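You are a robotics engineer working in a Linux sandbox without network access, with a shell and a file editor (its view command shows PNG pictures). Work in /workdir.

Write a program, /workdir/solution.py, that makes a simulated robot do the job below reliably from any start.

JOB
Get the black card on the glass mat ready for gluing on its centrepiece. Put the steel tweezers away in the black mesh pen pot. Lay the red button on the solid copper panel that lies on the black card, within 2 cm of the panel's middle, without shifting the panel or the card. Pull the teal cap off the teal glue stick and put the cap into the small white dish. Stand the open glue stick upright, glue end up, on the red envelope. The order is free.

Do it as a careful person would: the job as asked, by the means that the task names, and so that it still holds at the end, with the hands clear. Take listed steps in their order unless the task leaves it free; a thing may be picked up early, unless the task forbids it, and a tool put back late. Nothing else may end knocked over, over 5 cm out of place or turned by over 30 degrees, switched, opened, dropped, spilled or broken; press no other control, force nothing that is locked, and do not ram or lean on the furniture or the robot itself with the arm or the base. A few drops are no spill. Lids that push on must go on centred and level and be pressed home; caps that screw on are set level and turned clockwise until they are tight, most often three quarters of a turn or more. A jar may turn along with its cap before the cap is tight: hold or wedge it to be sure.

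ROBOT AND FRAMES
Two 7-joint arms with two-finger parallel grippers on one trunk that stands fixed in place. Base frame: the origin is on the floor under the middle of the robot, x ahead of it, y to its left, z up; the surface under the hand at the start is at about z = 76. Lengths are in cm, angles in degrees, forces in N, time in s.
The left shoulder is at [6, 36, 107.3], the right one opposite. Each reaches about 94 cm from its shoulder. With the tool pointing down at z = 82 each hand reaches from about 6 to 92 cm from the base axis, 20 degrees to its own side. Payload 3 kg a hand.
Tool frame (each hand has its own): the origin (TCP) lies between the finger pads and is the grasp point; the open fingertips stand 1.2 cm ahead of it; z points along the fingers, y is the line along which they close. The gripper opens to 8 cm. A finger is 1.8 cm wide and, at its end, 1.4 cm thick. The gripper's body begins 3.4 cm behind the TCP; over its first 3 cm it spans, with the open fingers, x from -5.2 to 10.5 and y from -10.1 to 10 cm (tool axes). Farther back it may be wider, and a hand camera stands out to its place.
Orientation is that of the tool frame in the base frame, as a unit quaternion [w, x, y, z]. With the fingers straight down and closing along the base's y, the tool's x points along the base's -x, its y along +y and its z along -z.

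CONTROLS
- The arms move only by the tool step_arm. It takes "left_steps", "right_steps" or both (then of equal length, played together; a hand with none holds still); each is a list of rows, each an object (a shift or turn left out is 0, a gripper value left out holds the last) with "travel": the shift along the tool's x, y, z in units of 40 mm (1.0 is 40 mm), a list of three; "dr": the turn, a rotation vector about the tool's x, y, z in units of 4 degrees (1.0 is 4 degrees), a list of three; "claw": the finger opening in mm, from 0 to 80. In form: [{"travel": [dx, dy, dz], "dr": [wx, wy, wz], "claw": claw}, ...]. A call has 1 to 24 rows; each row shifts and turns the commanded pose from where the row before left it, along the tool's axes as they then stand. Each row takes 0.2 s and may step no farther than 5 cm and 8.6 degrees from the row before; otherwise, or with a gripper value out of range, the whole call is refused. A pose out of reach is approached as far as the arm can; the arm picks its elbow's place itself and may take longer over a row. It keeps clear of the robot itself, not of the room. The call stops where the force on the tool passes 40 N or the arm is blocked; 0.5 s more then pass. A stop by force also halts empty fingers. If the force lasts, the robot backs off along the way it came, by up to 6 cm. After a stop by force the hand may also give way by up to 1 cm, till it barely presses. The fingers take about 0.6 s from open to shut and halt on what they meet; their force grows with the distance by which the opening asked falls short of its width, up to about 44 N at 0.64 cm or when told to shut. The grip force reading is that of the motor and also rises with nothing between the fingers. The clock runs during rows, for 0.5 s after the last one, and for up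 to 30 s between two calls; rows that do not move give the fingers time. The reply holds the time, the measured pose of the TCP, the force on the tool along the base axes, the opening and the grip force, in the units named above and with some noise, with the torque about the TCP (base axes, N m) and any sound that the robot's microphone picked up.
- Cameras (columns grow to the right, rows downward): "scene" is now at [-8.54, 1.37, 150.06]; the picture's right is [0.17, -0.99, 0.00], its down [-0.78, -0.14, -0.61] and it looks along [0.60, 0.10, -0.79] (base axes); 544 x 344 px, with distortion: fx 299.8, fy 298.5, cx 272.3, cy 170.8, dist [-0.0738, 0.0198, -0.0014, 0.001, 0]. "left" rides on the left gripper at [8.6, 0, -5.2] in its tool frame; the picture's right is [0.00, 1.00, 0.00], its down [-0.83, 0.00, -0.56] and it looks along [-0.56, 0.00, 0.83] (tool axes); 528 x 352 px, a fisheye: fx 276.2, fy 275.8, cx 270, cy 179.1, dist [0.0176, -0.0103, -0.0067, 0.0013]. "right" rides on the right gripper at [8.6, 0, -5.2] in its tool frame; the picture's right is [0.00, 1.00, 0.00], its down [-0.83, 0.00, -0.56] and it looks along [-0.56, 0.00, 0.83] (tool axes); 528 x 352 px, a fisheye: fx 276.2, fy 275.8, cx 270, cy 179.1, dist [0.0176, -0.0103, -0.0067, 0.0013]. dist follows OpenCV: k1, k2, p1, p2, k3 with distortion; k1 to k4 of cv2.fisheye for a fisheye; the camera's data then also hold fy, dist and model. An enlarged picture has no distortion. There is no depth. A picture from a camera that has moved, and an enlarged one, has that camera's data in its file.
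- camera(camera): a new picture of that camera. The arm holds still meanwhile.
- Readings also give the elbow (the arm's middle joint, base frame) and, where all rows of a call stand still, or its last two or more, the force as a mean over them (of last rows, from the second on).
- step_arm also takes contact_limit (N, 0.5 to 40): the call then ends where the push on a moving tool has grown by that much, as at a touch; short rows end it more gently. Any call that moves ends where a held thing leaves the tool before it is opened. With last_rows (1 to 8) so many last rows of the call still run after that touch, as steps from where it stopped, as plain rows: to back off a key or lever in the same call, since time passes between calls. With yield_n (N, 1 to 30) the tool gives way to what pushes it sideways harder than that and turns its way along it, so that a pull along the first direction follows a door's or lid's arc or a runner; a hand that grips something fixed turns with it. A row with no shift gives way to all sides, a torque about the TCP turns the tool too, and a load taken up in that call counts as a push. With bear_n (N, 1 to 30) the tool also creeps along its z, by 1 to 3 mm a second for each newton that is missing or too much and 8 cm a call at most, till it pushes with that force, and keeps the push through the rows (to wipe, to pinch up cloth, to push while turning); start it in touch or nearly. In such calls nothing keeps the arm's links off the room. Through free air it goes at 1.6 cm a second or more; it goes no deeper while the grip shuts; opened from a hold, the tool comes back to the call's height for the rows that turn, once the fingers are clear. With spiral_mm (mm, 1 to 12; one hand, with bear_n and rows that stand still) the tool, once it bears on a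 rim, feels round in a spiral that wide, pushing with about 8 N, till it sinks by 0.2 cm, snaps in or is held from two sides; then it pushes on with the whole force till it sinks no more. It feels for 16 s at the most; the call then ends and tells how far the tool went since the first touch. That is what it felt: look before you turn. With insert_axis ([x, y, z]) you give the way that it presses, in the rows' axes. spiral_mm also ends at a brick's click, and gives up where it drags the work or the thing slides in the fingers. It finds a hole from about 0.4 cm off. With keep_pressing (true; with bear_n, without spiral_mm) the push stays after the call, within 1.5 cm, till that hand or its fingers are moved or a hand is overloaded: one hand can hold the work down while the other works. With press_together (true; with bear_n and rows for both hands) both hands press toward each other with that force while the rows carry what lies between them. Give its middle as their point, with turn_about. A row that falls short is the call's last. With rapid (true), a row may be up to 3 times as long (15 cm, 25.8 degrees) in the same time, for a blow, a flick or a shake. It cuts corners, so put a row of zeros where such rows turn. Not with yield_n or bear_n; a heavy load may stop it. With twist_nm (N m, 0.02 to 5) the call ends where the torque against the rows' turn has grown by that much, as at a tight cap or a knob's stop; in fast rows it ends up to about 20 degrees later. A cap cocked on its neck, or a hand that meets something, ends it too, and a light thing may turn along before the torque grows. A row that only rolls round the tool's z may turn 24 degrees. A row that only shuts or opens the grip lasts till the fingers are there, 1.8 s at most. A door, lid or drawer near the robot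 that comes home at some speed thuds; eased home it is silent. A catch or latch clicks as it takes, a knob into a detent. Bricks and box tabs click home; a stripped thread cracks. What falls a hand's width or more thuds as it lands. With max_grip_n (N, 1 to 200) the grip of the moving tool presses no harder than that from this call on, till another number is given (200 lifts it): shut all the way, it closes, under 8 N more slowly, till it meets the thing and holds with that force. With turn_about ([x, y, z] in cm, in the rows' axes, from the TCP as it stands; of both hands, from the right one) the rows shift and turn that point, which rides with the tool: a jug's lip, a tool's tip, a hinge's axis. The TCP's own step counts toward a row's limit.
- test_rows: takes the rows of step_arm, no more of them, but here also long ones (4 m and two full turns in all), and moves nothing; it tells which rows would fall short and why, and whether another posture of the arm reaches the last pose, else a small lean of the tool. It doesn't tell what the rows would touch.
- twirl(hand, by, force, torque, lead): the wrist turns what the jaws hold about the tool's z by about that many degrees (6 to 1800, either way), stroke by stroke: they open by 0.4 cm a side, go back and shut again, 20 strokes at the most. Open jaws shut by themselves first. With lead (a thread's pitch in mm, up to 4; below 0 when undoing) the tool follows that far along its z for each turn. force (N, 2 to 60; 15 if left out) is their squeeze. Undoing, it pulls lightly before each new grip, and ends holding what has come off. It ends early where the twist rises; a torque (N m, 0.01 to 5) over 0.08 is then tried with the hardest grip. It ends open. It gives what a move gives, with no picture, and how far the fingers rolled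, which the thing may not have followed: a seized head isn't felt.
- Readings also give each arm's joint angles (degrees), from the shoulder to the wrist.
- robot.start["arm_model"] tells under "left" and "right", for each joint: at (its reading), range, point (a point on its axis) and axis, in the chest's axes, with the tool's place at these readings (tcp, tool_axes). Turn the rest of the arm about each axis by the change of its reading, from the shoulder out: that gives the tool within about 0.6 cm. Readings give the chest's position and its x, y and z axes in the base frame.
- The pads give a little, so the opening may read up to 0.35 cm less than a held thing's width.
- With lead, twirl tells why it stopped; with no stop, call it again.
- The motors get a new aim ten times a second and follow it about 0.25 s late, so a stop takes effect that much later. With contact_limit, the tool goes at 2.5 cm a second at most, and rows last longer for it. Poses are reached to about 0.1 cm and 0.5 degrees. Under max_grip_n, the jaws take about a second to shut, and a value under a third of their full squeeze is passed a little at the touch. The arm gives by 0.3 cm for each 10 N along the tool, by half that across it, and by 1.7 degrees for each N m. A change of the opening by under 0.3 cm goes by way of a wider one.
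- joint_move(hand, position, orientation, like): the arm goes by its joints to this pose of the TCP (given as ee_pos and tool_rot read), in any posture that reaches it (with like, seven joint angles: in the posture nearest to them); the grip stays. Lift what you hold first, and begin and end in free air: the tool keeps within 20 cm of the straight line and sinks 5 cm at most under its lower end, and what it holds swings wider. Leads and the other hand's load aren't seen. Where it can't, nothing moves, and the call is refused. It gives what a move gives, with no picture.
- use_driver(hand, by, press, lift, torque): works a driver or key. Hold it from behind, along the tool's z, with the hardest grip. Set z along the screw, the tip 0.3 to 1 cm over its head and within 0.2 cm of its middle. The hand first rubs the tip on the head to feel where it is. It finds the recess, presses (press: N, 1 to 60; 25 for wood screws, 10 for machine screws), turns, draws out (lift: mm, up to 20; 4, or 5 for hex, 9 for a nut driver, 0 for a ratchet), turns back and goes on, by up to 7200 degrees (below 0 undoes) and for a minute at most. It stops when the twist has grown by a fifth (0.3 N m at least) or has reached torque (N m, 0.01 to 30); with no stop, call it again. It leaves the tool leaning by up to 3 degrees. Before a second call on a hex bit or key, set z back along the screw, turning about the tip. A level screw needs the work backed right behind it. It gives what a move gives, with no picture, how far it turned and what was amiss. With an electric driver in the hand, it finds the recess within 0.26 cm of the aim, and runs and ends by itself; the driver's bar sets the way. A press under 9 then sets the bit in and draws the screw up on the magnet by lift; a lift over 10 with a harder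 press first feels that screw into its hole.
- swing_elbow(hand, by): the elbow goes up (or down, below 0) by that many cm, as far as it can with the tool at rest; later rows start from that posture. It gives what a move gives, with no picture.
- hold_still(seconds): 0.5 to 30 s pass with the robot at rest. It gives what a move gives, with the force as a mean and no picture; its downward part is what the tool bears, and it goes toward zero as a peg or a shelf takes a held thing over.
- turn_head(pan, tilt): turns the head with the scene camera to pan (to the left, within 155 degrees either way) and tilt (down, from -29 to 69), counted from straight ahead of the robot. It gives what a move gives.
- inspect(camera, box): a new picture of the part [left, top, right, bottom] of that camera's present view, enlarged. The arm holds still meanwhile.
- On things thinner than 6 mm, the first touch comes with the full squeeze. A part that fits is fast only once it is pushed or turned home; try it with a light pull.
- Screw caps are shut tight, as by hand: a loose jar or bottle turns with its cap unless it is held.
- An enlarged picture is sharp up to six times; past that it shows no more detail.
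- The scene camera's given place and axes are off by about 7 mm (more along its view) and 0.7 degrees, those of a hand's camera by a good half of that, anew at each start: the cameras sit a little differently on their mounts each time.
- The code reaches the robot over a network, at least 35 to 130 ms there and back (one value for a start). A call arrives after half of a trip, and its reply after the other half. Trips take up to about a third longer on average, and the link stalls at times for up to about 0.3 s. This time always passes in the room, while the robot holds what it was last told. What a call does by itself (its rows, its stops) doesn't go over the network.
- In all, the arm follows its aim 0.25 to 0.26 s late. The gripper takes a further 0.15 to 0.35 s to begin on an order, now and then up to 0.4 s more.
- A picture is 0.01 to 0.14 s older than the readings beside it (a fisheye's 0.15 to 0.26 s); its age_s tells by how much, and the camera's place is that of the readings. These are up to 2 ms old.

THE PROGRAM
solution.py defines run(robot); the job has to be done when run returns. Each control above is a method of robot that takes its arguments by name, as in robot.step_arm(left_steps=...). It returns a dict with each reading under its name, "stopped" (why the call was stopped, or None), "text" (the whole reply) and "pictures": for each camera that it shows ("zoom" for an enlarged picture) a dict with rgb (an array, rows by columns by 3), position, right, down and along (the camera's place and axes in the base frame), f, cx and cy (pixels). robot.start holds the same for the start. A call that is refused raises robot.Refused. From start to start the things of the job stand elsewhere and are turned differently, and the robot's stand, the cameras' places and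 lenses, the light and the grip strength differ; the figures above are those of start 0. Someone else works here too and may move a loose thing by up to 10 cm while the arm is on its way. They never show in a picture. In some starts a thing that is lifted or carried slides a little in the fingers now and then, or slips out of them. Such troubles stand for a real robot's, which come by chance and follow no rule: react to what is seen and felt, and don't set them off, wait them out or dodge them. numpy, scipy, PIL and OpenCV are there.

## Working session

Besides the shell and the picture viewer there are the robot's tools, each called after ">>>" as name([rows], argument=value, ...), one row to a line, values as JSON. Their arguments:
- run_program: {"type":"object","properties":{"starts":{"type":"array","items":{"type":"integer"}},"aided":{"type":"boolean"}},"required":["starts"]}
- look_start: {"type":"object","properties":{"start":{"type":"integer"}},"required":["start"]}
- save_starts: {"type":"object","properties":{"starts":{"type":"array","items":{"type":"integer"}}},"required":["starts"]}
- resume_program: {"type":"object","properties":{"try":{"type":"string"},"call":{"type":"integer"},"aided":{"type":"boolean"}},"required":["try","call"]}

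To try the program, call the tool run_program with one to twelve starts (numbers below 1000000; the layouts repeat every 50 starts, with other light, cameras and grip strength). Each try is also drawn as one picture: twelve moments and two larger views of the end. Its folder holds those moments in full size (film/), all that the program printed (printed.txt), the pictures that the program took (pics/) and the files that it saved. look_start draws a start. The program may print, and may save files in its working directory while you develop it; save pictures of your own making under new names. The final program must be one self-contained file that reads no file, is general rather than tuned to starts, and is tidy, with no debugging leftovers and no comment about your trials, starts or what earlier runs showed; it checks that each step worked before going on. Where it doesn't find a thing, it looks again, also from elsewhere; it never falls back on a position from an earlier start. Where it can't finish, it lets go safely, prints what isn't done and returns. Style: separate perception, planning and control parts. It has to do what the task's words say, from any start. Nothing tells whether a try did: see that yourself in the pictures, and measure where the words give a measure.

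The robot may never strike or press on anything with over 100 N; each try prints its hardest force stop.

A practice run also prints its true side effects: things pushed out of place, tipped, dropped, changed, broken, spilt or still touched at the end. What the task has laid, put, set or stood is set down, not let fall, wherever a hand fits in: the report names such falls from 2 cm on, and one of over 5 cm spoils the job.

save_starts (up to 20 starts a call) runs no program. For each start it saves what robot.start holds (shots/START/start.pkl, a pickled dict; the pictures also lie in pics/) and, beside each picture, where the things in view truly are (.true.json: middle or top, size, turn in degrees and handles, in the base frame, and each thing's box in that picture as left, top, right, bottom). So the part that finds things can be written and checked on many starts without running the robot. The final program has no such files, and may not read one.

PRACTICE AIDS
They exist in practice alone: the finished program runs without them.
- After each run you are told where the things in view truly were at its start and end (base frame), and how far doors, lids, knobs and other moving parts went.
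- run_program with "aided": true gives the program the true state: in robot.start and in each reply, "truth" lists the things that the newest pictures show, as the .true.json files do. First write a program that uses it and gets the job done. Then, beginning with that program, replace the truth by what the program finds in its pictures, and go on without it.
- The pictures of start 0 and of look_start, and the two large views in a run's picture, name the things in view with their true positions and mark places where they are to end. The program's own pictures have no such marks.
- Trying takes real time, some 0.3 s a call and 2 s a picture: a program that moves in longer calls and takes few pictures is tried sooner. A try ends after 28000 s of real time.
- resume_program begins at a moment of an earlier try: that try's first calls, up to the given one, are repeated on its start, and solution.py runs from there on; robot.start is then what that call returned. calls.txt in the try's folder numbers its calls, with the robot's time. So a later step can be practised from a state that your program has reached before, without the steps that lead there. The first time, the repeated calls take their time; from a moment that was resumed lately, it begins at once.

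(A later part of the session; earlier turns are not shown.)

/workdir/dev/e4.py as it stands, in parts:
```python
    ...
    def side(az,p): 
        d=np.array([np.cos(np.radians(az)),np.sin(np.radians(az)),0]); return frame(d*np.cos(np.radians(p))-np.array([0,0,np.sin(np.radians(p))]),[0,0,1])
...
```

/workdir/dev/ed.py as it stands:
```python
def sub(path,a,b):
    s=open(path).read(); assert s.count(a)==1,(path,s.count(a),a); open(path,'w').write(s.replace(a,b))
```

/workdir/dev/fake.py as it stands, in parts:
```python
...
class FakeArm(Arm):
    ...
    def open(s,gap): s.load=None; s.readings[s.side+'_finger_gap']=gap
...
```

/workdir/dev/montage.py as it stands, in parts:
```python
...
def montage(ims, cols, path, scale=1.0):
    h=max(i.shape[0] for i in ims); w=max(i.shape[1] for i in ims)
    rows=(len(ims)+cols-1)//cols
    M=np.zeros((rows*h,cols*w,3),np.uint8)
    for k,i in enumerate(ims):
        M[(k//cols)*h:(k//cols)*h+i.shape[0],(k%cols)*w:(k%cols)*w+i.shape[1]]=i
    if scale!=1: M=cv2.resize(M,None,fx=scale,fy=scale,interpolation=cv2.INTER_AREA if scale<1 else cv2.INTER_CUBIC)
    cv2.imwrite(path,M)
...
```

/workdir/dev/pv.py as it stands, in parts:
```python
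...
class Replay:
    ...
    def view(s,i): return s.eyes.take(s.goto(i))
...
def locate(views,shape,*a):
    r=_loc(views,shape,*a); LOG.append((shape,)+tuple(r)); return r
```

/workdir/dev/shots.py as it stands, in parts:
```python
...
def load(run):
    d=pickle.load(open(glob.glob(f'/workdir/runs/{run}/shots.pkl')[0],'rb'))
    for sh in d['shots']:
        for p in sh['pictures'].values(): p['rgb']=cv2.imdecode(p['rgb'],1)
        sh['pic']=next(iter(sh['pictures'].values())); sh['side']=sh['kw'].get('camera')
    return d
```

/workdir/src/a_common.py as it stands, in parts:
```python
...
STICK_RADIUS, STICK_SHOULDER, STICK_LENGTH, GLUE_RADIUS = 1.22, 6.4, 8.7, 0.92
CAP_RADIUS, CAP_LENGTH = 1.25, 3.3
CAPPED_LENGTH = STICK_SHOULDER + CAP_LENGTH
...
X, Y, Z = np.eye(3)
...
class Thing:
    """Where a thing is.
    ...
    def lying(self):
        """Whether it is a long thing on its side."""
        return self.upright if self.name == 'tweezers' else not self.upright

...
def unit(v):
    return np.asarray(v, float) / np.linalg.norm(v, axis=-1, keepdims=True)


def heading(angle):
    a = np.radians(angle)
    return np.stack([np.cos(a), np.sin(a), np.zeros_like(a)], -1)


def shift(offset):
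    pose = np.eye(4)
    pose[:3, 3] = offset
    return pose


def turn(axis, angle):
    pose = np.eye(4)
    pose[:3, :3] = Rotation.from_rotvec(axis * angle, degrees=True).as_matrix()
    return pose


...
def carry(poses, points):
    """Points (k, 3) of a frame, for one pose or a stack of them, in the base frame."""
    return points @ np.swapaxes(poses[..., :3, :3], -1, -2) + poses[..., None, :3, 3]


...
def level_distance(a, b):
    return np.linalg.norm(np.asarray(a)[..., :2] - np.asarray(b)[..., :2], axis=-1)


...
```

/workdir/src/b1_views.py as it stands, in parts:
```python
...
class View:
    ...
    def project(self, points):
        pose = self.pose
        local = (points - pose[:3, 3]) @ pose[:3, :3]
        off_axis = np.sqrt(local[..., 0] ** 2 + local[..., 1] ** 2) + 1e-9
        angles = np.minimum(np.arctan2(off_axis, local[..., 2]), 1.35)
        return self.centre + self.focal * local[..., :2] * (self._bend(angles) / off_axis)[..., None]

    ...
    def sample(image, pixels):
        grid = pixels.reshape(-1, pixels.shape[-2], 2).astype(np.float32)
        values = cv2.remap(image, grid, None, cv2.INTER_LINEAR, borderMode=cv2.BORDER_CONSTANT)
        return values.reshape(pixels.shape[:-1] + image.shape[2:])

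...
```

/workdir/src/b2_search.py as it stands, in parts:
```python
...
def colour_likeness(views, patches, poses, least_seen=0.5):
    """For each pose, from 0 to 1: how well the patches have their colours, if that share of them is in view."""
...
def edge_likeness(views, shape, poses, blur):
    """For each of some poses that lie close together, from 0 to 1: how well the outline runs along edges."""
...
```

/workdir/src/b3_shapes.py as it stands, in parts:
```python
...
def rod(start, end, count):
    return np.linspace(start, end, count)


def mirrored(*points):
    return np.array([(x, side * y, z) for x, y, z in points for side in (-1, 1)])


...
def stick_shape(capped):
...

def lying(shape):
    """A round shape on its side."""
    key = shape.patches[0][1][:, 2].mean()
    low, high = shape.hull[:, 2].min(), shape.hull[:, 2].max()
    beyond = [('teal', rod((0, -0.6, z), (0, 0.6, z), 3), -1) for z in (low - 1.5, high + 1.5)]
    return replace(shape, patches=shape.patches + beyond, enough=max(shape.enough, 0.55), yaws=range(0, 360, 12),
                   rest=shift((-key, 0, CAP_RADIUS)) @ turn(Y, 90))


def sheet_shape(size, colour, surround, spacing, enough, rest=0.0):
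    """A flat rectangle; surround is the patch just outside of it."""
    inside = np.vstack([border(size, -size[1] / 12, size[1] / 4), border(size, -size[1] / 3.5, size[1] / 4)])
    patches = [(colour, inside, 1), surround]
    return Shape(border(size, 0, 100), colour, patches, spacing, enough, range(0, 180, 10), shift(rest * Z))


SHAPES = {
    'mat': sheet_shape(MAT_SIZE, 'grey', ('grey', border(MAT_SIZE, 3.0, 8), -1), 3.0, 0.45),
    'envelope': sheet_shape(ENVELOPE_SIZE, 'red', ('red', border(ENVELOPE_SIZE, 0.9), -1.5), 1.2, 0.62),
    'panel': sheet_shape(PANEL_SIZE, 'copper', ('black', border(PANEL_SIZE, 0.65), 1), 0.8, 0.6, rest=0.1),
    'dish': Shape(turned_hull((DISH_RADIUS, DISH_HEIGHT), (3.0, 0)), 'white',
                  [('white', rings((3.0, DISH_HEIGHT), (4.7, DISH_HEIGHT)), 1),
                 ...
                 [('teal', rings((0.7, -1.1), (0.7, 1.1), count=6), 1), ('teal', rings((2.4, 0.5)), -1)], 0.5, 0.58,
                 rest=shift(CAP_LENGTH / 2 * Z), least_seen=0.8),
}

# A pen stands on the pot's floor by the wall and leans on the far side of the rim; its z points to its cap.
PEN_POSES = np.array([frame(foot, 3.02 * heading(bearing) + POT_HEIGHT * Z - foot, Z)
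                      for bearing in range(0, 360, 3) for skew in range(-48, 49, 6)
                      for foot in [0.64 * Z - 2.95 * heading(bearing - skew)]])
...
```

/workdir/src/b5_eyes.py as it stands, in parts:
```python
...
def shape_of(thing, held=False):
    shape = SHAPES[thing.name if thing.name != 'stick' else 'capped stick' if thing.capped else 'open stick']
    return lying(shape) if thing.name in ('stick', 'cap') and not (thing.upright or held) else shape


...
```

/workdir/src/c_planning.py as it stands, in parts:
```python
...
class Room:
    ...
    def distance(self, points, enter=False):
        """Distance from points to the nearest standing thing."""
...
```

```bash
cd /workdir && cat dev/pv.py dev/t53.py dev/t52.py dev/drops3.py dev/drops.py dev/spy.py dev/ed.py dev/py; ls runs | tail -30; du -sh runs
```

```text
# offline harness for perception
import sys,glob,time,pickle,os
sys.path.insert(0,'/workdir/dev')
from shots import load; from montage import montage
for f in ['src/a_common.py']+sorted(glob.glob('/workdir/src/b*.py'))+['src/c_planning.py','src/c2_grips.py','src/d_control.py']:
    exec(compile(open(os.path.join('/workdir',f)).read(),f,'exec'),globals())
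exec(open('/workdir/dev/truth_eyes.py').read().split('class Eyes')[0])
time.sleep=lambda s:None
def runs(pat='0*'):
    return [os.path.basename(os.path.dirname(p)) for p in sorted(glob.glob(f'/workdir/runs/{pat}/shots.pkl')) if int(os.path.basename(os.path.dirname(p))[:3])>=9]
class StubArm:
    def __init__(s,side,d): s.side=side; s.model=ArmModel(d['arm_model'][side],np.array(d['shots'][0]['state']['chest position']))
    def at(s,sh):
        st=sh['state']; s.pose=read_pose(st,s.side); s.gap=st[s.side+'_finger_gap']; s.posture=np.array(st[s.side+'_joint angles'],float)
        l=sh['loads'].get(s.side); s.load=Thing(l[0],l[1].copy(),l[2]) if l else None
    def held(s): return replace(s.load,pose=s.pose@s.load.pose)
class Replay:
    def __init__(s,run,cache=True):
        s.run=run; s.d=load(run); s.shots=s.d['shots']; s.arms={k:StubArm(k,s.d) for k in ('left','right')}; s.eyes=Eyes(s,list(s.arms.values())); s.queue=[]
        s.first=[i for i,_ in itertools.takewhile(lambda p: p[1]['stack'][-3]=='survey',enumerate(s.shots))]
        s.last=[i for i,_ in itertools.takewhile(lambda p: p[1]['stack'][-3]=='survey',reversed(list(enumerate(s.shots))))][::-1]
        p=f'runs/{run}/cal.pkl'
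        if cache and os.path.exists(p):
            c,s.eyes.mat=pickle.load(open(p,'rb'))
            for k,(m,g) in c.items(): s.eyes.cameras[s.arms[k]].mount=m; s.eyes.cameras[s.arms[k]].gains=g
        else:
            s.eyes.calibrate([s.view(i) for i in s.first]); pickle.dump(({a.side:(c.mount,c.gains) for a,c in s.eyes.cameras.items()},s.eyes.mat),open(p,'wb'))
    def camera(s,camera): sh=s.queue.pop(0); assert sh['side']==camera; return sh
    def goto(s,*idx):
        s.queue=[s.shots[i] for i in idx]
        for a in s.arms.values(): a.at(s.queue[0])
        return s.arms[s.queue[0]['side']]
    def view(s,i): return s.eyes.take(s.goto(i))
    def truth(s,idx):
        T={}
        for i in idx: T.update(s.shots[i]['truth'])
        return T
def rgb8(v): return np.clip(v.rgb*(0.5+0.5*v.open[...,None]),0,255).astype(np.uint8)[...,::-1].copy()
def draw(im,v,shape,pose,col=(0,255,0)):
    for p in v.project(carry(pose,outline(shape,pose,v)[0])):
        if np.abs(p).max()<2000: cv2.circle(im,(int(p[0]*8),int(p[1]*8)),6,col,-1,cv2.LINE_AA,3)
    return im

LOG=[]; _loc=locate
def locate(views,shape,*a):
    r=_loc(views,shape,*a); LOG.append((shape,)+tuple(r)); return r
# lists the looks at a lying stick
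from pv import *
out=[]
for run in runs():
    try: d=load(run)
    except Exception as e: print(run,e); continue
    groups=[]
    for i,sh in enumerate(d['shots']):
        t=sh['truth'].get('glue stick'); kind='survey' if 'survey' in sh['stack'] else 'close'
        if kind=='survey' and groups and groups[-1]['kind']=='survey' and groups[-1]['idx'][-1]==i-1: g=groups[-1]
        else: g=dict(kind=kind,idx=[],t=None,cap=None,run=run); groups.append(g)
        g['idx'].append(i)
        if t and abs(t['tilt']-90)<8 and t['centre'][2]<78.2 and not any(l[0]=='stick' for l in sh['loads'].values()):
            if kind=='survey' or level_distance(read_pose(sh['state'],sh['side'])[:3,3],t['centre'])<12: g['t']=t; g['cap']=sh['truth'].get('glue stick cap') or g['cap']
    for g in groups:
        if g['t']:
            g['capped']=bool(g['cap'] and np.linalg.norm(np.subtract(g['cap']['centre'],g['t']['centre']))<4.0); out.append(g)
            print(run,g['kind'],len(g['idx']),g['t']['centre'],g['t']['yaw'],g['capped'])
pickle.dump(out,open('dev/lying.pkl','wb')); print(out[0]['t'])
# crops around the true stick in the given shots: run:call ...
from pv import *
ims=[]
for arg in sys.argv[1:]:
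    run,ns=arg.split(':'); R=Replay(run)
    for i,sh in enumerate(R.shots):
        if str(sh['n']) in ns.split(','):
            v=R.view(i); t=sh['truth'].get('glue stick')
            if t is None: continue
            u,w=v.project(np.array([t['centre']]))[0]; r=int(7.5*v.focal[0]/v.distance(np.array(t['centre'])))
            im=cv2.getRectSubPix(sh['pic']['rgb'][...,::-1].copy(),(2*r,2*r),(float(u),float(w)))
            ims.append(cv2.putText(cv2.resize(im,(300,300),interpolation=cv2.INTER_CUBIC),f'{run[-3:]} {sh["n"]}',(3,14),0,0.5,(0,255,255)))
montage(ims,4,'view/a.png',1.0)

# ---- dev: forced slips far out on the desk
import os
_rng=np.random.default_rng(int.from_bytes(os.urandom(4),'little'))
_todo=[_rng.choice(['capped','stick','cap','button'],p=[.35,.3,.25,.1])]
_carry0=Job.carry_on
def _carry(s,arm):
    for a in s.arms:
        if a.load and _todo and ('capped' if a.load.capped else a.load.name)==_todo[0]:
            _todo.pop(); goal=shift((_rng.uniform(30,42),a.model.sign*_rng.uniform(50,62),88))@turn(Z,_rng.uniform(-40,40))@POINTING_DOWN
            s.swing(a,a.model.solve(goal[None])[0][0])
            print('!! forced slip of',a.load.name,a.load.capped,a.held().at.round(1))
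            a.robot.step_arm(**{a.side+'_steps':[{'claw':10*(a.gap+1.5)}]})
            rep=a.robot.step_arm(**{a.side+'_steps':[{'claw':0.0}]}); a.readings.update(rep); a.aim=a.pose; a.check_load()
    return _carry0(s,arm)
Job.carry_on=_carry

# ---- dev: forced slips, one per thing at a chance moment of its way
import os
_rng=np.random.default_rng(int.from_bytes(os.urandom(4),'little'))
_plan={}
def _slip(arm):
    print('!! forced slip of',arm.load.name,'capped' if arm.load.capped else '',arm.held().at.round(1))
    arm.robot.step_arm(**{arm.side+'_steps':[{'claw':10*(arm.gap+1.5)}]})
    rep=arm.robot.step_arm(**{arm.side+'_steps':[{'claw':0.0}]}); arm.readings.update(rep); arm.aim=arm.pose; arm.check_load()
_step0,_swing0=Arm._step,Arm.swing
def _due(arm):
    if arm.load is None or arm.load.name not in DROP or _plan.get(arm.load.name): return False
    if all(a.load and a.load.name==arm.load.name for a in _ARMS): return False
    return _rng.random()<DROP[arm.load.name]
def _step(s,rows,**o):
    if len(rows)>4 and not o and _due(s):
        _plan[s.load.name]=True; _step0(s,rows[:_rng.integers(len(rows)//3,len(rows))+1]); _slip(s)
    return _step0(s,rows,**o)
def _swing(s,p):
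    r=_swing0(s,p)
    if _due(s): _plan[s.load.name]=True; _slip(s)
    return r
_ARMS=[]; _init0=Arm.__init__
def _init(s,*a): _init0(s,*a); _ARMS.append(s)
Arm._step,Arm.swing,Arm.__init__=_step,_swing,_init
DROP={'button':0.6,'tweezers':0.4,'stick':0.4,'cap':0.5}
# ---- dev: log every call
import pickle, time, traceback
np.set_printoptions(precision=2,suppress=True,linewidth=200)
_NAMES={'button':'button','tweezers':'steel craft tweezers','pot':'pen pot','stick':'glue stick','cap':'glue stick cap','dish':'small dish','panel':'copper spacer panel','envelope':'red envelope'}
class Spy:
    def __init__(s,robot):
        s.r=robot; s.start=robot.start; s.Refused=robot.Refused; s.n=0; s.log=open('calls.log','w'); s.shots=[]; s.job=None; s.state=dict(robot.start); s.seen={}; s.t0=time.process_time()
    def __getattr__(s,name):
        f=getattr(s.r,name)
        def g(**kw):
            s.n+=1
            try: rep=f(**kw)
            except s.Refused as e:
                s.log.write(f'{s.n} {name} REFUSED {e}\n'); print(f'[{s.n}] REFUSED {name} {e}'); raise
            s.state.update(rep)
            who=kw.get('hand') or ('left' if 'left_steps' in kw else 'right' if 'right_steps' in kw else None)
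            stack=[fr.name for fr in traceback.extract_stack()[:-1] if fr.name not in ('<module>','run','_step','_run','<lambda>')][-4:]
            line=f'{s.n} t={s.state["time_s"]} {name} {">".join(stack)}'
            if who: line+=f' {who} {rep[who+"_ee_pos"]} gap {rep[who+"_finger_gap"]} F {rep[who+"_contact_force"]} J {[round(j) for j in rep[who+"_joint angles"]]} {rep["stopped"] or ""} {rep.get("heard","")}'
            T={t['name']:t for t in rep.get('truth',[])} if rep.get('pictures') else {}
            if rep.get('heard') and rep['heard']!='pop': print(f'[{s.n}] heard {rep["heard"]}')
            if rep.get('pictures'):
                loads={a.side:(a.load.name,a.load.pose.copy(),a.load.capped) for a in s.job.arms if a.load} if s.job else {}
                s.shots.append(dict(n=s.n,kw=kw,stack=stack,pictures=rep['pictures'],truth=T,loads=loads,state={k:v for k,v in s.state.items() if k not in('pictures','truth','text','arm_model')}))
                for side,(nm,pose,_) in loads.items():
                    t=T.get(_NAMES[nm])
                    if t:
                        tool=read_pose(s.state,side); mid=pose[:3,3]+pose[:3,2]*{'stick':4.35,'button':0.2}.get(nm,0)
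                        err=(inverse(tool)@np.r_[t['centre'],1])[:3]-mid
                        line+=f' | {nm} in {side}: off {err} tilt {t["tilt"]}'
                        if np.abs(err).max()>0.4: print(f'[{s.n}] ~~ {nm} in {side} off {err} tilt {t["tilt"]}')
                for nm,t in T.items():
                    if nm in s.seen and np.linalg.norm(np.array(t['centre'])-s.seen[nm])>0.25 and nm not in [_NAMES[k] for k in ('button','tweezers','stick','cap')]+['tweezer leg'] and 'gel pen' not in nm and 'copper o' not in nm and 'chip' not in nm: print(f'[{s.n}] ~~ {nm} moved {s.seen[nm]} -> {t["centre"]}')
                    s.seen[nm]=np.array(t['centre'])
            s.log.write(line+'\n'); s.log.flush()
            return rep
        return g
def _watch(spy):
    # compares what the eyes report with the truth
    def truth_of(): 
        T={}
        for sh in spy.shots: T.update(sh['truth'])
        return T
    def report(kind,found):
        T=truth_of(); out=[]
        for n,th in found.items():
            t=T.get(_NAMES.get(n))
            if t is None: continue
            mid=th.at+th.pose[:3,2]*(4.35 if n=='stick' else 0); e=level_distance(mid,t['centre'])
            if e>0.5 and (n!='tweezers' or th.upright): out.append(f'{n} seen {mid} true {t["centre"]}')
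            if n=='tweezers' and th.upright and th.pose[:3,0]@heading(t['yaw']+180.)<0.995: out.append(f'tweezers turn off {th.pose[:3,0]} yaw {t["yaw"]}')
        if out: print(f'[{spy.n}] ~~ {kind}:','; '.join(out))
        return found
    s0,c0,l0=Eyes.survey,Eyes.close_look,locate
    Eyes.survey=lambda s,*a: report('survey',s0(s,*a)); Eyes.close_look=lambda s,*a: report('look',c0(s,*a))
    def loc(views,shape,*a):
        r=l0(views,shape,*a); spy.log.write(f'     locate {shape.colour} {round(shape.reach,1)} {len(shape.yaws)} {None if r[0] is None else r[0][:3,3]} {r[1]:.2f} / {shape.enough:.2f}\n'); return r
    globals()['locate']=loc
def run(robot):
    spy=Spy(robot)
    if 'locate' in globals(): _watch(spy)
    import builtins; globals()['print']=lambda *a: builtins.print(*a) if str(a[0]).startswith('[') else builtins.print(f'[{spy.n}]',*a)
    try:
        spy.job=job=Job(spy); job.work(); job.finish()
    finally:
        for sh in spy.shots:
            for p in sh['pictures'].values(): p['rgb']=cv2.imencode('.png',p['rgb'])[1]
        pickle.dump(dict(shots=spy.shots,arm_model=robot.start.get('arm_model')),open('shots.pkl','wb'))
        print('cpu',round(time.process_time()-spy.t0,1))
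def sub(path,a,b):
    s=open(path).read(); assert s.count(a)==1,(path,s.count(a),a); open(path,'w').write(s.replace(a,b))
#!/bin/bash
cd /workdir; OMP_NUM_THREADS=1 PYTHONPATH=dev:$PYTHONPATH exec python3 "$@"
031_start315
031_start318
031_start322
031_start351
031_start359
031_start360
032_start276
032_start351
032_start401
032_start413
032_start417
032_start426
033_start402
033_start405
033_start408
033_start411
033_start417
033_start419
033_start424
033_start426
034_start315
034_start322
034_start408
035_start408
036_start450
036_start453
036_start457
036_start458
036_start462
036_start470
2.7G	runs
```

```bash
cd /workdir && df -h . | tail -1; cat > dev/t54.py <<'E'
# crops of the lying stick, nearest views per group
from pv import *
G=pickle.load(open('dev/lying.pkl','rb')); ims=[]; Rs={}
for gi,g in enumerate(G):
    R=Rs.setdefault(g['run'],None) or Replay(g['run']); Rs={g['run']:R}
    c=np.array(g['t']['centre']); best=[]
    for i in g['idx']:
        v=R.view(i); p=v.project(c[None])
        if v.sample(v.open,p[None])[0,0]>0.5: best.append((v.distance(c),i,v))
    best.sort(key=lambda b:b[0]); print(gi,g['run'],g['kind'],len(g['idx']),g['t']['centre'],g['t']['yaw'],g['capped'],[round(b[0]) for b in best[:4]])
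    for d,i,v in best[:1]:
        u,w=v.project(c[None])[0]; r=int(7.5*v.focal[0]/d)
        im=cv2.getRectSubPix(R.shots[i]['pic']['rgb'][...,::-1].copy(),(2*r,2*r),(float(u),float(w)))
        ims.append(cv2.putText(cv2.resize(im,(220,220),interpolation=cv2.INTER_CUBIC),f'{gi} {g["run"][-3:]} {g["kind"][0]} {d:.0f}',(3,14),0,0.5,(0,255,255)))
montage(ims,7,'view/a.png',1.0)
E
dev/py dev/t54.py
```

```text
/dev/vda        252G  4.6G   77G   6% /
0 013_start6 survey 32 [52.0, -14.1, 77.7] 66.0 True [27, 27, 28, 28]
1 033_start408 survey 16 [45.1, 54.0, 77.3] 90.0 False [42, 42, 43, 45]
2 033_start424 survey 7 [42.5, 0.9, 77.5] -71.0 True [28, 31, 32, 35]
3 033_start424 close 1 [42.5, 0.9, 77.5] -71.0 True [22]
4 033_start424 close 1 [42.5, 0.9, 77.5] -71.0 True [12]
5 034_start408 survey 16 [33.0, -55.2, 77.3] -111.0 True [63]
6 034_start408 survey 16 [33.0, -55.2, 77.3] -111.0 True [63]
7 036_start453 survey 10 [54.7, 51.2, 77.2] 137.0 False [28, 38, 39, 40]
8 036_start453 close 1 [54.7, 51.2, 77.2] 137.0 False []
9 036_start453 survey 7 [54.7, 51.2, 77.2] 137.0 False [39, 41, 48]
10 036_start458 survey 20 [32.4, -50.6, 77.3] 111.0 True [28, 55, 60, 66]
11 036_start458 close 1 [32.4, -50.6, 77.3] 111.0 True [21]
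12 036_start458 close 1 [32.4, -50.6, 77.3] 111.0 True [12]
13 036_start458 survey 16 [33.1, 25.6, 77.3] -133.0 False [27, 28, 29, 35]
14 036_start458 close 1 [33.1, 25.6, 77.3] -133.0 False [22]
15 036_start458 close 1 [33.1, 25.6, 77.3] -133.0 False [21]
16 036_start458 close 1 [33.1, 25.6, 77.3] -133.0 False [13]
17 036_start458 close 1 [38.3, 28.8, 77.2] -89.0 False [18]
18 036_start458 close 1 [38.3, 28.8, 77.2] -89.0 False [23]
19 036_start458 close 1 [38.3, 28.8, 77.2] -89.0 False [21]
20 036_start458 close 1 [38.3, 28.8, 77.2] -89.0 False [13]
21 036_start458 survey 7 [38.5, 28.8, 77.3] -87.0 False [30, 32, 47, 49]
22 036_start470 survey 10 [36.9, 51.5, 77.3] 121.0 False [29, 41, 41, 44]
23 036_start470 survey 7 [36.9, 51.5, 77.3] 121.0 False [41, 44]
24 036_start470 survey 7 [36.9, 51.5, 77.3] 121.0 False [41, 44]
25 036_start470 survey 7 [36.9, 51.5, 77.3] 121.0 False [41, 44]
26 036_start470 survey 7 [36.9, 51.5, 77.3] 121.0 False [41, 44]
27 036_start470 survey 7 [36.9, 51.5, 77.3] 121.0 False [41, 44]
28 036_start470 survey 7 [36.9, 51.5, 77.3] 121.0 False [41, 44]
```

View /workdir/view/a.png

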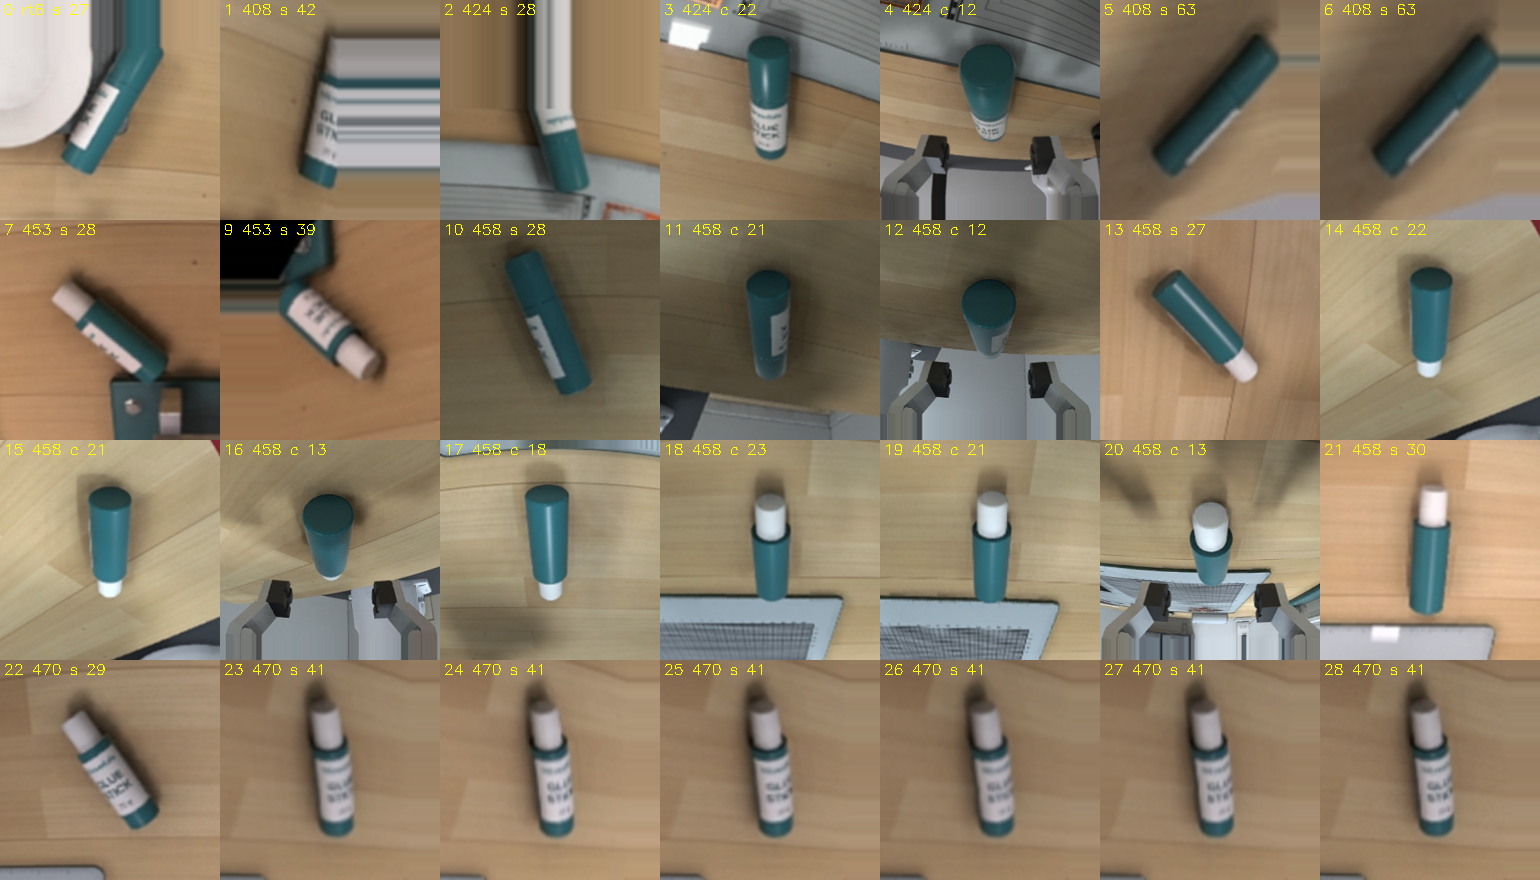

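```bash
cd /workdir && cat > dev/t55.py <<'E'
# likeness terms of the lying stick at the true place
from pv import *
G=pickle.load(open('dev/lying.pkl','rb')); Rs={}
for gi,g in enumerate(G):
    if gi in (6,8,24,25,26,27,28): continue
    R=Rs.get(g['run']) or Replay(g['run']); Rs={g['run']:R}
    c=np.array(g['t']['centre']); views=[R.view(i) for i in g['idx']]
    views=[v for v in views if v.distance(c)<70]
    out=f"{gi} {g['run']} {g['kind']} capped={g['capped']} rel {(c-R.eyes.mat[:3,3])[:2].round(0)}"
    for capped in (True,False):
        sh=shape_of(Thing('stick',turn(Y,90),capped))
        pose,l=_loc(views,sh,(c[0]-7,c[0]+7,c[1]-7,c[1]+7),R.eyes.level) if False else locate(views,sh,(c[0]-7,c[0]+7,c[1]-7,c[1]+7),R.eyes.level)
        out+=f'\n    capped={capped} {l:.2f}'
        if pose is not None:
            mid=carry(pose,4.35*Z[None])[0]
            out+=f' err {level_distance(mid,c):.1f} dir {np.degrees(np.arctan2(pose[1,2],pose[0,2])):.0f} ({g["t"]["yaw"]}) edge {edge_likeness(views,sh,pose[None],0.05)[0]:.2f} '+' '.join(f'{p[0][:5]}:{colour_likeness(views,[p],pose[None])[0]:.2f}' for p in sh.patches)
    print(out)
E
dev/py dev/t55.py
```

```text
0 013_start6 survey capped=True rel [-17. -29.]
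    capped=True 0.72 err 0.1 dir -27 (66.0) edge 0.59 teal:0.90 teal :0.83 teal:0.74 teal:1.00 teal:1.00
    capped=False 0.63 err 0.8 dir 153 (66.0) edge 0.58 teal:0.45 white:0.28 teal :0.90 teal:0.84 teal:1.00 teal:0.96
1 033_start408 survey capped=False rel [-19.  49.]
    capped=True 0.54 err 1.2 dir 4 (90.0) edge 0.40 teal:0.38 teal :0.60 teal:0.91 teal:1.00 teal:1.00
    capped=False 0.42 err 5.2 dir 163 (90.0) edge 0.26 teal:0.52 white:0.68 teal :0.26 teal:0.91 teal:1.00 teal:1.00
2 033_start424 survey capped=True rel [-22. -19.]
    capped=True 0.70 err 0.2 dir 21 (-71.0) edge 0.57 teal:0.95 teal :0.74 teal:0.69 teal:1.00 teal:1.00
    capped=False 0.59 err 4.1 dir -157 (-71.0) edge 0.39 teal:0.87 white:0.95 teal :0.85 teal:0.73 teal:1.00 teal:1.00
3 033_start424 close capped=True rel [-22. -19.]
    capped=True 0.68 err 0.5 dir 20 (-71.0) edge 0.53 teal:0.97 teal :0.73 teal:0.71 teal:1.00 teal:1.00
    capped=False 0.60 err 3.1 dir -158 (-71.0) edge 0.41 teal:0.84 white:0.94 teal :0.88 teal:0.68 teal:1.00 teal:1.00
4 033_start424 close capped=True rel [-22. -19.]
    capped=True 0.62 err 0.3 dir 20 (-71.0) edge 0.43 teal:0.97 teal :0.82 teal:0.86 teal:1.00 teal:1.00
    capped=False 0.65 err 0.3 dir -161 (-71.0) edge 0.54 teal:0.45 white:0.79 teal :0.97 teal:0.76 teal:1.00 teal:1.00
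5 034_start408 survey capped=True rel [-31. -60.]
    capped=True 0.63 err 1.2 dir 167 (-111.0) edge 0.51 teal:0.76 teal :0.74 teal:0.85 teal:1.00 teal:1.00
    capped=False 0.48 err 0.7 dir 179 (-111.0) edge 0.48 teal:0.52 white:0.05 teal :0.65 teal:0.82 teal:1.00 teal:1.00
7 036_start453 survey capped=False rel [-14.  42.]
    capped=True 0.54 err 9.8 dir -175 (137.0) edge 0.47 teal:0.67 teal :0.88 teal:0.72 teal:0.24 teal:1.00
    capped=False 0.58 err 0.2 dir -134 (137.0) edge 0.45 teal:0.40 white:0.63 teal :0.84 teal:0.91 teal:0.92 teal:1.00
9 036_start453 survey capped=False rel [-14.  42.]
    capped=True 0.66 err 9.8 dir 179 (137.0) edge 0.67 teal:0.87 teal :0.91 teal:0.72 teal:0.19 teal:1.00
    capped=False 0.56 err 6.8 dir 161 (137.0) edge 0.39 teal:0.85 white:0.83 teal :0.82 teal:0.76 teal:0.67 teal:0.93
10 036_start458 survey capped=True rel [-32. -55.]
    capped=True 0.80 err 0.9 dir 20 (111.0) edge 0.70 teal:0.84 teal :0.97 teal:0.77 teal:1.00 teal:0.99
    capped=False 0.62 err 0.9 dir 19 (111.0) edge 0.62 teal:0.58 white:0.15 teal :0.97 teal:0.82 teal:1.00 teal:0.87
11 036_start458 close capped=True rel [-32. -55.]
    capped=True 0.70 err 1.1 dir 21 (111.0) edge 0.58 teal:0.87 teal :0.65 teal:0.83 teal:1.00 teal:1.00
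    capped=False 0.42 err 2.2 dir -158 (111.0) edge 0.35 teal:0.49 white:0.09 teal :0.76 teal:0.81 teal:1.00 teal:0.58
12 036_start458 close capped=True rel [-32. -55.]
    capped=True 0.65 err 1.2 dir 19 (111.0) edge 0.54 teal:0.84 teal :0.73 teal:1.00 teal:1.00 teal:0.55
    capped=False 0.56 err 0.2 dir -158 (111.0) edge 0.57 teal:0.25 white:0.37 teal :0.87 teal:0.76 teal:0.61 teal:1.00
13 036_start458 survey capped=False rel [-31.  21.]
    capped=True 0.64 err 1.0 dir -45 (-133.0) edge 0.47 teal:0.84 teal :0.79 teal:0.77 teal:1.00 teal:1.00
    capped=False 0.73 err 0.0 dir 138 (-133.0) edge 0.58 teal:0.82 white:0.93 teal :0.98 teal:0.74 teal:1.00 teal:1.00
14 036_start458 close capped=False rel [-31.  21.]
    capped=True 0.65 err 1.2 dir -42 (-133.0) edge 0.47 teal:0.92 teal :0.87 teal:0.77 teal:1.00 teal:1.00
    capped=False 0.74 err 0.3 dir 137 (-133.0) edge 0.59 teal:0.87 white:0.92 teal :0.97 teal:0.84 teal:1.00 teal:1.00
15 036_start458 close capped=False rel [-31.  21.]
    capped=True 0.65 err 1.3 dir -44 (-133.0) edge 0.47 teal:0.89 teal :0.88 teal:0.77 teal:1.00 teal:1.00
    capped=False 0.74 err 0.2 dir 138 (-133.0) edge 0.60 teal:0.92 white:0.91 teal :0.97 teal:0.78 teal:1.00 teal:1.00
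16 036_start458 close capped=False rel [-31.  21.]
    capped=True 0.69 err 1.3 dir -42 (-133.0) edge 0.51 teal:0.92 teal :0.96 teal:0.84 teal:1.00 teal:1.00
    capped=False 0.55 err 0.5 dir 143 (-133.0) edge 0.46 teal:0.54 white:0.20 teal :0.97 teal:0.84 teal:1.00 teal:0.85
17 036_start458 close capped=False rel [-26.  24.]
    capped=True 0.62 err 1.2 dir -0 (-89.0) edge 0.44 teal:0.84 teal :0.84 teal:0.66 teal:1.00 teal:1.00
    capped=False 0.73 err 0.2 dir -179 (-89.0) edge 0.60 teal:0.88 white:0.97 teal :0.72 teal:0.78 teal:1.00 teal:1.00
18 036_start458 close capped=False rel [-26.  24.]
    capped=True 0.60 err 0.2 dir 2 (-89.0) edge 0.39 teal:0.97 teal :0.83 teal:0.84 teal:1.00 teal:1.00
    capped=False 0.64 err 1.3 dir -177 (-89.0) edge 0.44 teal:0.69 white:0.97 teal :0.97 teal:0.87 teal:1.00 teal:1.00
19 036_start458 close capped=False rel [-26.  24.]
    capped=True 0.60 err 0.2 dir 2 (-89.0) edge 0.39 teal:0.97 teal :0.83 teal:0.84 teal:1.00 teal:1.00
    capped=False 0.66 err 0.2 dir -179 (-89.0) edge 0.56 teal:0.54 white:0.60 teal :0.93 teal:0.91 teal:0.85 teal:1.00
20 036_start458 close capped=False rel [-26.  24.]
    capped=True 0.51 err 2.6 dir 1 (-89.0) edge 0.34 teal:0.48 teal :0.76 teal:0.82 teal:1.00 teal:0.97
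    capped=False 0.60 err 0.4 dir -178 (-89.0) edge 0.50 teal:0.56 white:0.68 teal :0.72 teal:0.95 teal:0.52 teal:1.00
21 036_start458 survey capped=False rel [-26.  24.]
    capped=True 0.67 err 1.1 dir 5 (-87.0) edge 0.53 teal:0.91 teal :0.69 teal:0.70 teal:1.00 teal:1.00
    capped=False 0.71 err 0.0 dir -178 (-87.0) edge 0.61 teal:0.61 white:0.83 teal :0.89 teal:0.67 teal:1.00 teal:1.00
22 036_start470 survey capped=False rel [-27.  32.]
    capped=True 0.53 err 1.2 dir 31 (121.0) edge 0.39 teal:0.37 teal :0.59 teal:0.87 teal:1.00 teal:1.00
    capped=False 0.57 err 0.0 dir -148 (121.0) edge 0.42 teal:0.48 white:0.56 teal :0.73 teal:0.99 teal:1.00 teal:1.00
23 036_start470 survey capped=False rel [-27.  32.]
    capped=True 0.53 err 1.1 dir 33 (121.0) edge 0.40 teal:0.29 teal :0.58 teal:0.91 teal:1.00 teal:1.00
    capped=False 0.54 err 0.1 dir -146 (121.0) edge 0.44 teal:0.37 white:0.36 teal :0.67 teal:1.00 teal:1.00 teal:1.00
```

```bash
cd /workdir && cp -r src src_bak_0500 && cat > /tmp/e1.py <<'E'
import sys; sys.path.insert(0,'/workdir/dev')
from ed import sub
sub('src/b3_shapes.py','''def lying(shape):
    """A round shape on its side."""
    key = shape.patches[0][1][:, 2].mean()
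    low, high = shape.hull[:, 2].min(), shape.hull[:, 2].max()
    beyond = [('teal', rod((0, -0.6, z), (0, 0.6, z), 3), -1) for z in (low - 1.5, high + 1.5)]
    return replace(shape, patches=shape.patches + beyond, enough=max(shape.enough, 0.55), yaws=range(0, 360, 12),
                   rest=shift((-key, 0, CAP_RADIUS)) @ turn(Y, 90))
''','''def back(radius, low, high, angles=(-35, 0, 35)):
    """Points on the upper side of a round thing that lies with its x down."""
    return np.array([radius * heading(180 + angle) + z * Z for z in np.linspace(low, high, 4) for angle in angles])


def lying(shape, patches):
    """A round shape on its side."""
    key = patches[0][1][:, 2].mean()
    low, high = shape.hull[:, 2].min(), shape.hull[:, 2].max()
    beyond = [('teal', rod((0, -0.6, z), (0, 0.6, z), 3), -1) for z in (low - 1.5, high + 1.5)]
    return replace(shape, patches=patches + beyond, enough=max(shape.enough, 0.55), yaws=range(0, 360, 12),
                   rest=shift((-key, 0, CAP_RADIUS)) @ turn(Y, 90))


def lying_stick_shape(capped):
    top = ('teal', back(CAP_RADIUS, 6.9, 9.2), 1) if capped else ('grey', back(GLUE_RADIUS, 7.0, 8.3), 1)
    beside = mirrored(*rod((0, 2.3, 1.0), (0, 2.3, 8.0), 5))
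    return lying(stick_shape(capped), [('teal', back(STICK_RADIUS, 0.35, 1.15), 1), top,
                                       ('teal or label', back(STICK_RADIUS, 2.0, 6.0), 1), ('teal', beside, -1)])
''')
sub('src/b3_shapes.py','''                 rest=shift(CAP_LENGTH / 2 * Z), least_seen=0.8),
}
''','''                 rest=shift(CAP_LENGTH / 2 * Z), least_seen=0.8),
    'lying capped stick': lying_stick_shape(True),
    'lying open stick': lying_stick_shape(False),
}
SHAPES['lying cap'] = lying(SHAPES['cap'], SHAPES['cap'].patches)
''')
sub('src/b5_eyes.py','''    shape = SHAPES[thing.name if thing.name != 'stick' else 'capped stick' if thing.capped else 'open stick']
    return lying(shape) if thing.name in ('stick', 'cap') and not (thing.upright or held) else shape
''','''    name = thing.name if thing.name != 'stick' else 'capped stick' if thing.capped else 'open stick'
    return SHAPES['lying ' + name if thing.name in ('stick', 'cap') and not (thing.upright or held) else name]
''')
E
python3 /tmp/e1.py && grep -n "back" src/b*.py | head -20; dev/py dev/t55.py
```

```text
src/b3_shapes.py:56:def back(radius, low, high, angles=(-35, 0, 35)):
src/b3_shapes.py:71:    top = ('teal', back(CAP_RADIUS, 6.9, 9.2), 1) if capped else ('grey', back(GLUE_RADIUS, 7.0, 8.3), 1)
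src/b3_shapes.py:73:    return lying(stick_shape(capped), [('teal', back(STICK_RADIUS, 0.35, 1.15), 1), top,
src/b3_shapes.py:74:                                       ('teal or label', back(STICK_RADIUS, 2.0, 6.0), 1), ('teal', beside, -1)])
src/b3_shapes.py:113:PEN_PATCHES = [[(colour, rings(*((0.3, PEN_LENGTH - back) for back in (0.4, 1.6, 2.8, 4.0)), count=4), 1),
0 013_start6 survey capped=True rel [-17. -29.]
    capped=True 0.73 err 0.8 dir 153 (66.0) edge 0.60 teal:0.90 teal:0.66 teal :0.90 teal:1.00 teal:1.00 teal:1.00
    capped=False 0.64 err 0.5 dir 153 (66.0) edge 0.50 teal:0.99 grey:0.42 teal :0.90 teal:0.99 teal:0.94 teal:0.92
1 033_start408 survey capped=False rel [-19.  49.]
    capped=True 0.42 err 0.8 dir 180 (90.0) edge 0.31 teal:0.42 teal:0.13 teal :0.70 teal:0.98 teal:1.00 teal:1.00
    capped=False 0.62 err 0.2 dir -180 (90.0) edge 0.45 teal:0.57 grey:0.95 teal :0.71 teal:1.00 teal:1.00 teal:1.00
2 033_start424 survey capped=True rel [-22. -19.]
    capped=True 0.66 err 0.8 dir -160 (-71.0) edge 0.58 teal:0.96 teal:0.22 teal :0.82 teal:1.00 teal:1.00 teal:1.00
    capped=False 0.56 err 5.8 dir 23 (-71.0) edge 0.32 teal:0.95 grey:0.98 teal :0.84 teal:0.99 teal:1.00 teal:1.00
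3 033_start424 close capped=True rel [-22. -19.]
    capped=True 0.67 err 0.5 dir 21 (-71.0) edge 0.53 teal:0.55 teal:0.95 teal :0.74 teal:1.00 teal:1.00 teal:1.00
    capped=False 0.67 err 5.5 dir 21 (-71.0) edge 0.48 teal:0.97 grey:0.97 teal :0.88 teal:1.00 teal:1.00 teal:0.00
4 033_start424 close capped=True rel [-22. -19.]
    capped=True 0.41 err 0.8 dir -155 (-71.0) edge 0.40 teal:0.97 teal:0.01 teal :0.76 teal:1.00 teal:1.00 teal:1.00
    capped=False 0.62 err 0.9 dir -159 (-71.0) edge 0.43 teal:0.97 grey:0.97 teal :0.76 teal:1.00 teal:1.00 teal:1.00
5 034_start408 survey capped=True rel [-31. -60.]
    capped=True 0.53 err 0.8 dir -17 (-111.0) edge 0.48 teal:0.78 teal:0.74 teal :0.72 teal:0.70 teal:1.00 teal:0.97
    capped=False 0.55 err 0.6 dir -178 (-111.0) edge 0.50 teal:0.74 grey:0.48 teal :0.70 teal:0.83 teal:1.00 teal:1.00
7 036_start453 survey capped=False rel [-14.  42.]
    capped=True 0.71 err 11.7 dir 3 (137.0) edge 0.59 teal:0.84 teal:0.76 teal :0.88 teal:0.89 teal:0.72 teal:0.99
    capped=False 0.64 err 0.2 dir -135 (137.0) edge 0.45 teal:0.85 grey:0.97 teal :0.75 teal:0.95 teal:0.92 teal:1.00
9 036_start453 survey capped=False rel [-14.  42.]
    capped=True 0.65 err 8.1 dir -2 (137.0) edge 0.65 teal:0.74 teal:0.83 teal :0.84 teal:0.88 teal:1.00 teal:0.17
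    capped=False 0.62 err 0.5 dir -136 (137.0) edge 0.45 teal:0.73 grey:0.97 teal :0.70 teal:0.94 teal:0.85 teal:1.00
10 036_start458 survey capped=True rel [-32. -55.]
    capped=True 0.79 err 0.1 dir -160 (111.0) edge 0.68 teal:0.91 teal:0.85 teal :0.87 teal:1.00 teal:0.99 teal:1.00
    capped=False 0.71 err 0.9 dir 18 (111.0) edge 0.60 teal:0.83 grey:0.55 teal :0.86 teal:1.00 teal:1.00 teal:0.88
11 036_start458 close capped=True rel [-32. -55.]
    capped=True 0.63 err 0.1 dir -159 (111.0) edge 0.58 teal:0.95 teal:0.14 teal :0.75 teal:1.00 teal:1.00 teal:1.00
    capped=False 0.74 err 0.1 dir -158 (111.0) edge 0.63 teal:0.94 grey:0.71 teal :0.75 teal:1.00 teal:1.00 teal:0.92
12 036_start458 close capped=True rel [-32. -55.]
    capped=True 0.42 err 0.1 dir -160 (111.0) edge 0.55 teal:0.27 teal:0.01 teal :0.68 teal:1.00 teal:0.66 teal:1.00
    capped=False 0.63 err 0.2 dir -161 (111.0) edge 0.61 teal:0.25 grey:0.97 teal :0.68 teal:1.00 teal:0.50 teal:1.00
13 036_start458 survey capped=False rel [-31.  21.]
    capped=True 0.54 err 0.8 dir 136 (-133.0) edge 0.42 teal:0.51 teal:0.21 teal :0.96 teal:1.00 teal:1.00 teal:1.00
    capped=False 0.75 err 0.1 dir 138 (-133.0) edge 0.59 teal:0.89 grey:0.99 teal :0.96 teal:1.00 teal:1.00 teal:1.00
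14 036_start458 close capped=False rel [-31.  21.]
    capped=True 0.59 err 2.1 dir -43 (-133.0) edge 0.40 teal:0.91 teal:0.43 teal :0.97 teal:1.00 teal:1.00 teal:1.00
    capped=False 0.76 err 0.2 dir 137 (-133.0) edge 0.60 teal:0.97 grey:0.95 teal :0.96 teal:1.00 teal:1.00 teal:1.00
15 036_start458 close capped=False rel [-31.  21.]
    capped=True 0.58 err 2.1 dir -43 (-133.0) edge 0.40 teal:0.92 teal:0.40 teal :0.97 teal:1.00 teal:1.00 teal:1.00
    capped=False 0.77 err 0.2 dir 137 (-133.0) edge 0.60 teal:0.97 grey:0.96 teal :0.96 teal:1.00 teal:1.00 teal:1.00
16 036_start458 close capped=False rel [-31.  21.]
    capped=True 0.49 err 0.4 dir 133 (-133.0) edge 0.44 teal:0.71 teal:0.06 teal :0.71 teal:1.00 teal:1.00 teal:1.00
    capped=False 0.69 err 0.3 dir 137 (-133.0) edge 0.59 teal:0.71 grey:0.81 teal :0.75 teal:1.00 teal:1.00 teal:0.67
17 036_start458 close capped=False rel [-26.  24.]
    capped=True 0.61 err 2.3 dir 2 (-89.0) edge 0.51 teal:0.96 teal:0.20 teal :0.96 teal:1.00 teal:1.00 teal:0.00
    capped=False 0.76 err 0.2 dir -179 (-89.0) edge 0.59 teal:0.96 grey:0.97 teal :0.97 teal:1.00 teal:1.00 teal:1.00
18 036_start458 close capped=False rel [-26.  24.]
    capped=True 0.55 err 0.5 dir -178 (-89.0) edge 0.41 teal:0.72 teal:0.25 teal :0.97 teal:1.00 teal:0.92 teal:1.00
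    capped=False 0.70 err 0.3 dir -179 (-89.0) edge 0.53 teal:0.85 grey:0.97 teal :0.97 teal:1.00 teal:0.71 teal:1.00
19 036_start458 close capped=False rel [-26.  24.]
    capped=True 0.55 err 0.4 dir 180 (-89.0) edge 0.41 teal:0.82 teal:0.24 teal :0.97 teal:1.00 teal:1.00 teal:1.00
    capped=False 0.73 err 0.2 dir -179 (-89.0) edge 0.55 teal:0.95 grey:0.97 teal :0.97 teal:1.00 teal:0.88 teal:1.00
20 036_start458 close capped=False rel [-26.  24.]
    capped=True 0.44 err 0.7 dir 3 (-89.0) edge 0.33 teal:0.33 teal:0.29 teal :0.77 teal:1.00 teal:1.00 teal:0.56
    capped=False 0.57 err 2.8 dir 2 (-89.0) edge 0.41 teal:0.78 grey:0.85 teal :0.75 teal:1.00 teal:1.00 teal:0.56
21 036_start458 survey capped=False rel [-26.  24.]
    capped=True 0.54 err 0.7 dir -176 (-87.0) edge 0.43 teal:0.52 teal:0.23 teal :0.95 teal:0.98 teal:1.00 teal:1.00
    capped=False 0.78 err 0.1 dir -178 (-87.0) edge 0.62 teal:0.96 grey:0.98 teal :0.97 teal:0.99 teal:1.00 teal:1.00
22 036_start470 survey capped=False rel [-27.  32.]
    capped=True 0.43 err 0.6 dir -150 (121.0) edge 0.32 teal:0.37 teal:0.14 teal :0.69 teal:1.00 teal:1.00 teal:1.00
    capped=False 0.63 err 0.1 dir -149 (121.0) edge 0.45 teal:0.65 grey:0.99 teal :0.74 teal:0.99 teal:1.00 teal:1.00
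23 036_start470 survey capped=False rel [-27.  32.]
    capped=True 0.43 err 0.7 dir -148 (121.0) edge 0.32 teal:0.29 teal:0.17 teal :0.67 teal:1.00 teal:1.00 teal:1.00
    capped=False 0.61 err 0.1 dir -147 (121.0) edge 0.44 teal:0.49 grey:0.96 teal :0.69 teal:1.00 teal:1.00 teal:1.00
```

```bash
cd /workdir && cat > /tmp/e2.py <<'E'
import sys; sys.path.insert(0,'/workdir/dev')
from ed import sub
s=open('src/b3_shapes.py').read()
a=s.index('def back(radius'); b=s.index('def sheet_shape')
s=s[:a]+'''def topside(radius, low, high, angles=(-35, 0, 35)):
    """For each angle, a row of points along the upper side of a round thing that lies with its x down."""
    return radius * heading(180 + np.array(angles))[:, None] + rod(low * Z, high * Z, 5)


def lying(shape, patches=None):
    """A round shape on its side."""
    patches = [(colour, points.reshape(-1, 3), weight) for colour, points, weight in patches or shape.patches]
    key = patches[0][1][:, 2].mean()
    low, high = shape.hull[:, 2].min(), shape.hull[:, 2].max()
    beyond = [('teal', rod((0, -0.6, z), (0, 0.6, z), 3), -1) for z in (low - 1.5, high + 1.5)]
    return replace(shape, patches=patches + beyond, enough=max(shape.enough, 0.55), yaws=range(0, 360, 12),
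                   rest=shift((-key, 0, CAP_RADIUS)) @ turn(Y, 90))


'''+s[b:]
open('src/b3_shapes.py','w').write(s)
sub('src/b3_shapes.py','''    'lying capped stick': lying_stick_shape(True),
    'lying open stick': lying_stick_shape(False),
}
SHAPES['lying cap'] = lying(SHAPES['cap'], SHAPES['cap'].patches)
''','''}
SHAPES['lying cap'] = lying(SHAPES['cap'])
SHAPES['lying capped stick'] = lying(SHAPES['capped stick'])
SHAPES['lying open stick'] = lying(SHAPES['open stick'], [('teal', topside(STICK_RADIUS, 0.35, 1.15), 1),
                                                          ('teal or label', topside(STICK_RADIUS, 2.0, 6.0), 1),
                                                          ('grey', topside(GLUE_RADIUS, 7.0, 8.3), 1),
                                                          ('teal', mirrored(*rod((0, 2.3, 1), (0, 2.3, 8), 5)), -1)])
''')
E
python3 /tmp/e2.py; cat > dev/t56.py <<'E'
# profiles along the lying capped stick
from pv import *
import matplotlib; 
G=pickle.load(open('dev/lying.pkl','rb')); Rs={}; ims=[]
for gi,g in enumerate(G):
    if not g['capped'] or gi==6: continue
    R=Rs.get(g['run']) or Replay(g['run']); Rs={g['run']:R}
    c=np.array(g['t']['centre']); views=[R.view(i) for i in g['idx']]
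    views=[v for v in views if v.distance(c)<70]
    sh=SHAPES['lying capped stick']
    pose,l=locate(views,sh,(c[0]-7,c[0]+7,c[1]-7,c[1]+7),R.eyes.level)
    ax=unit(np.subtract(g['cap']['centre'],c))
    if pose[:3,2]@ax<0: pose=pose@shift(CAPPED_LENGTH*Z)@turn(X,180)
    ang=np.arange(-110,111,4); pts=carry(pose,(1.23*heading(180+ang)[:,None]+np.arange(-0.5,10.2,0.05)[:,None]*Z).reshape(-1,3)).reshape(len(ang),-1,3)
    for v in sorted(views,key=lambda v:v.distance(c))[:2]:
        px=v.project(pts); im=v.sample(v.rgb,px)*(0.5+0.5*v.sample(v.open,px)[...,None])
        facing=((heading(180+ang)@pose[:3,:3].T)[:,None]*unit(v.eye-pts)).sum(-1)
        im=im*(facing>0.1)[...,None]
        ims.append(cv2.putText(cv2.resize(np.clip(im*1.5,0,255).astype(np.uint8)[...,::-1].copy(),None,fx=2,fy=2),f'{gi} {v.distance(c):.0f}',(3,14),0,0.5,(0,255,255)))
montage(ims,3,'view/a.png',1.0)
E
sed -i 's/import matplotlib; //' dev/t56.py; dev/py dev/t56.py
```

```text
(no output)
```

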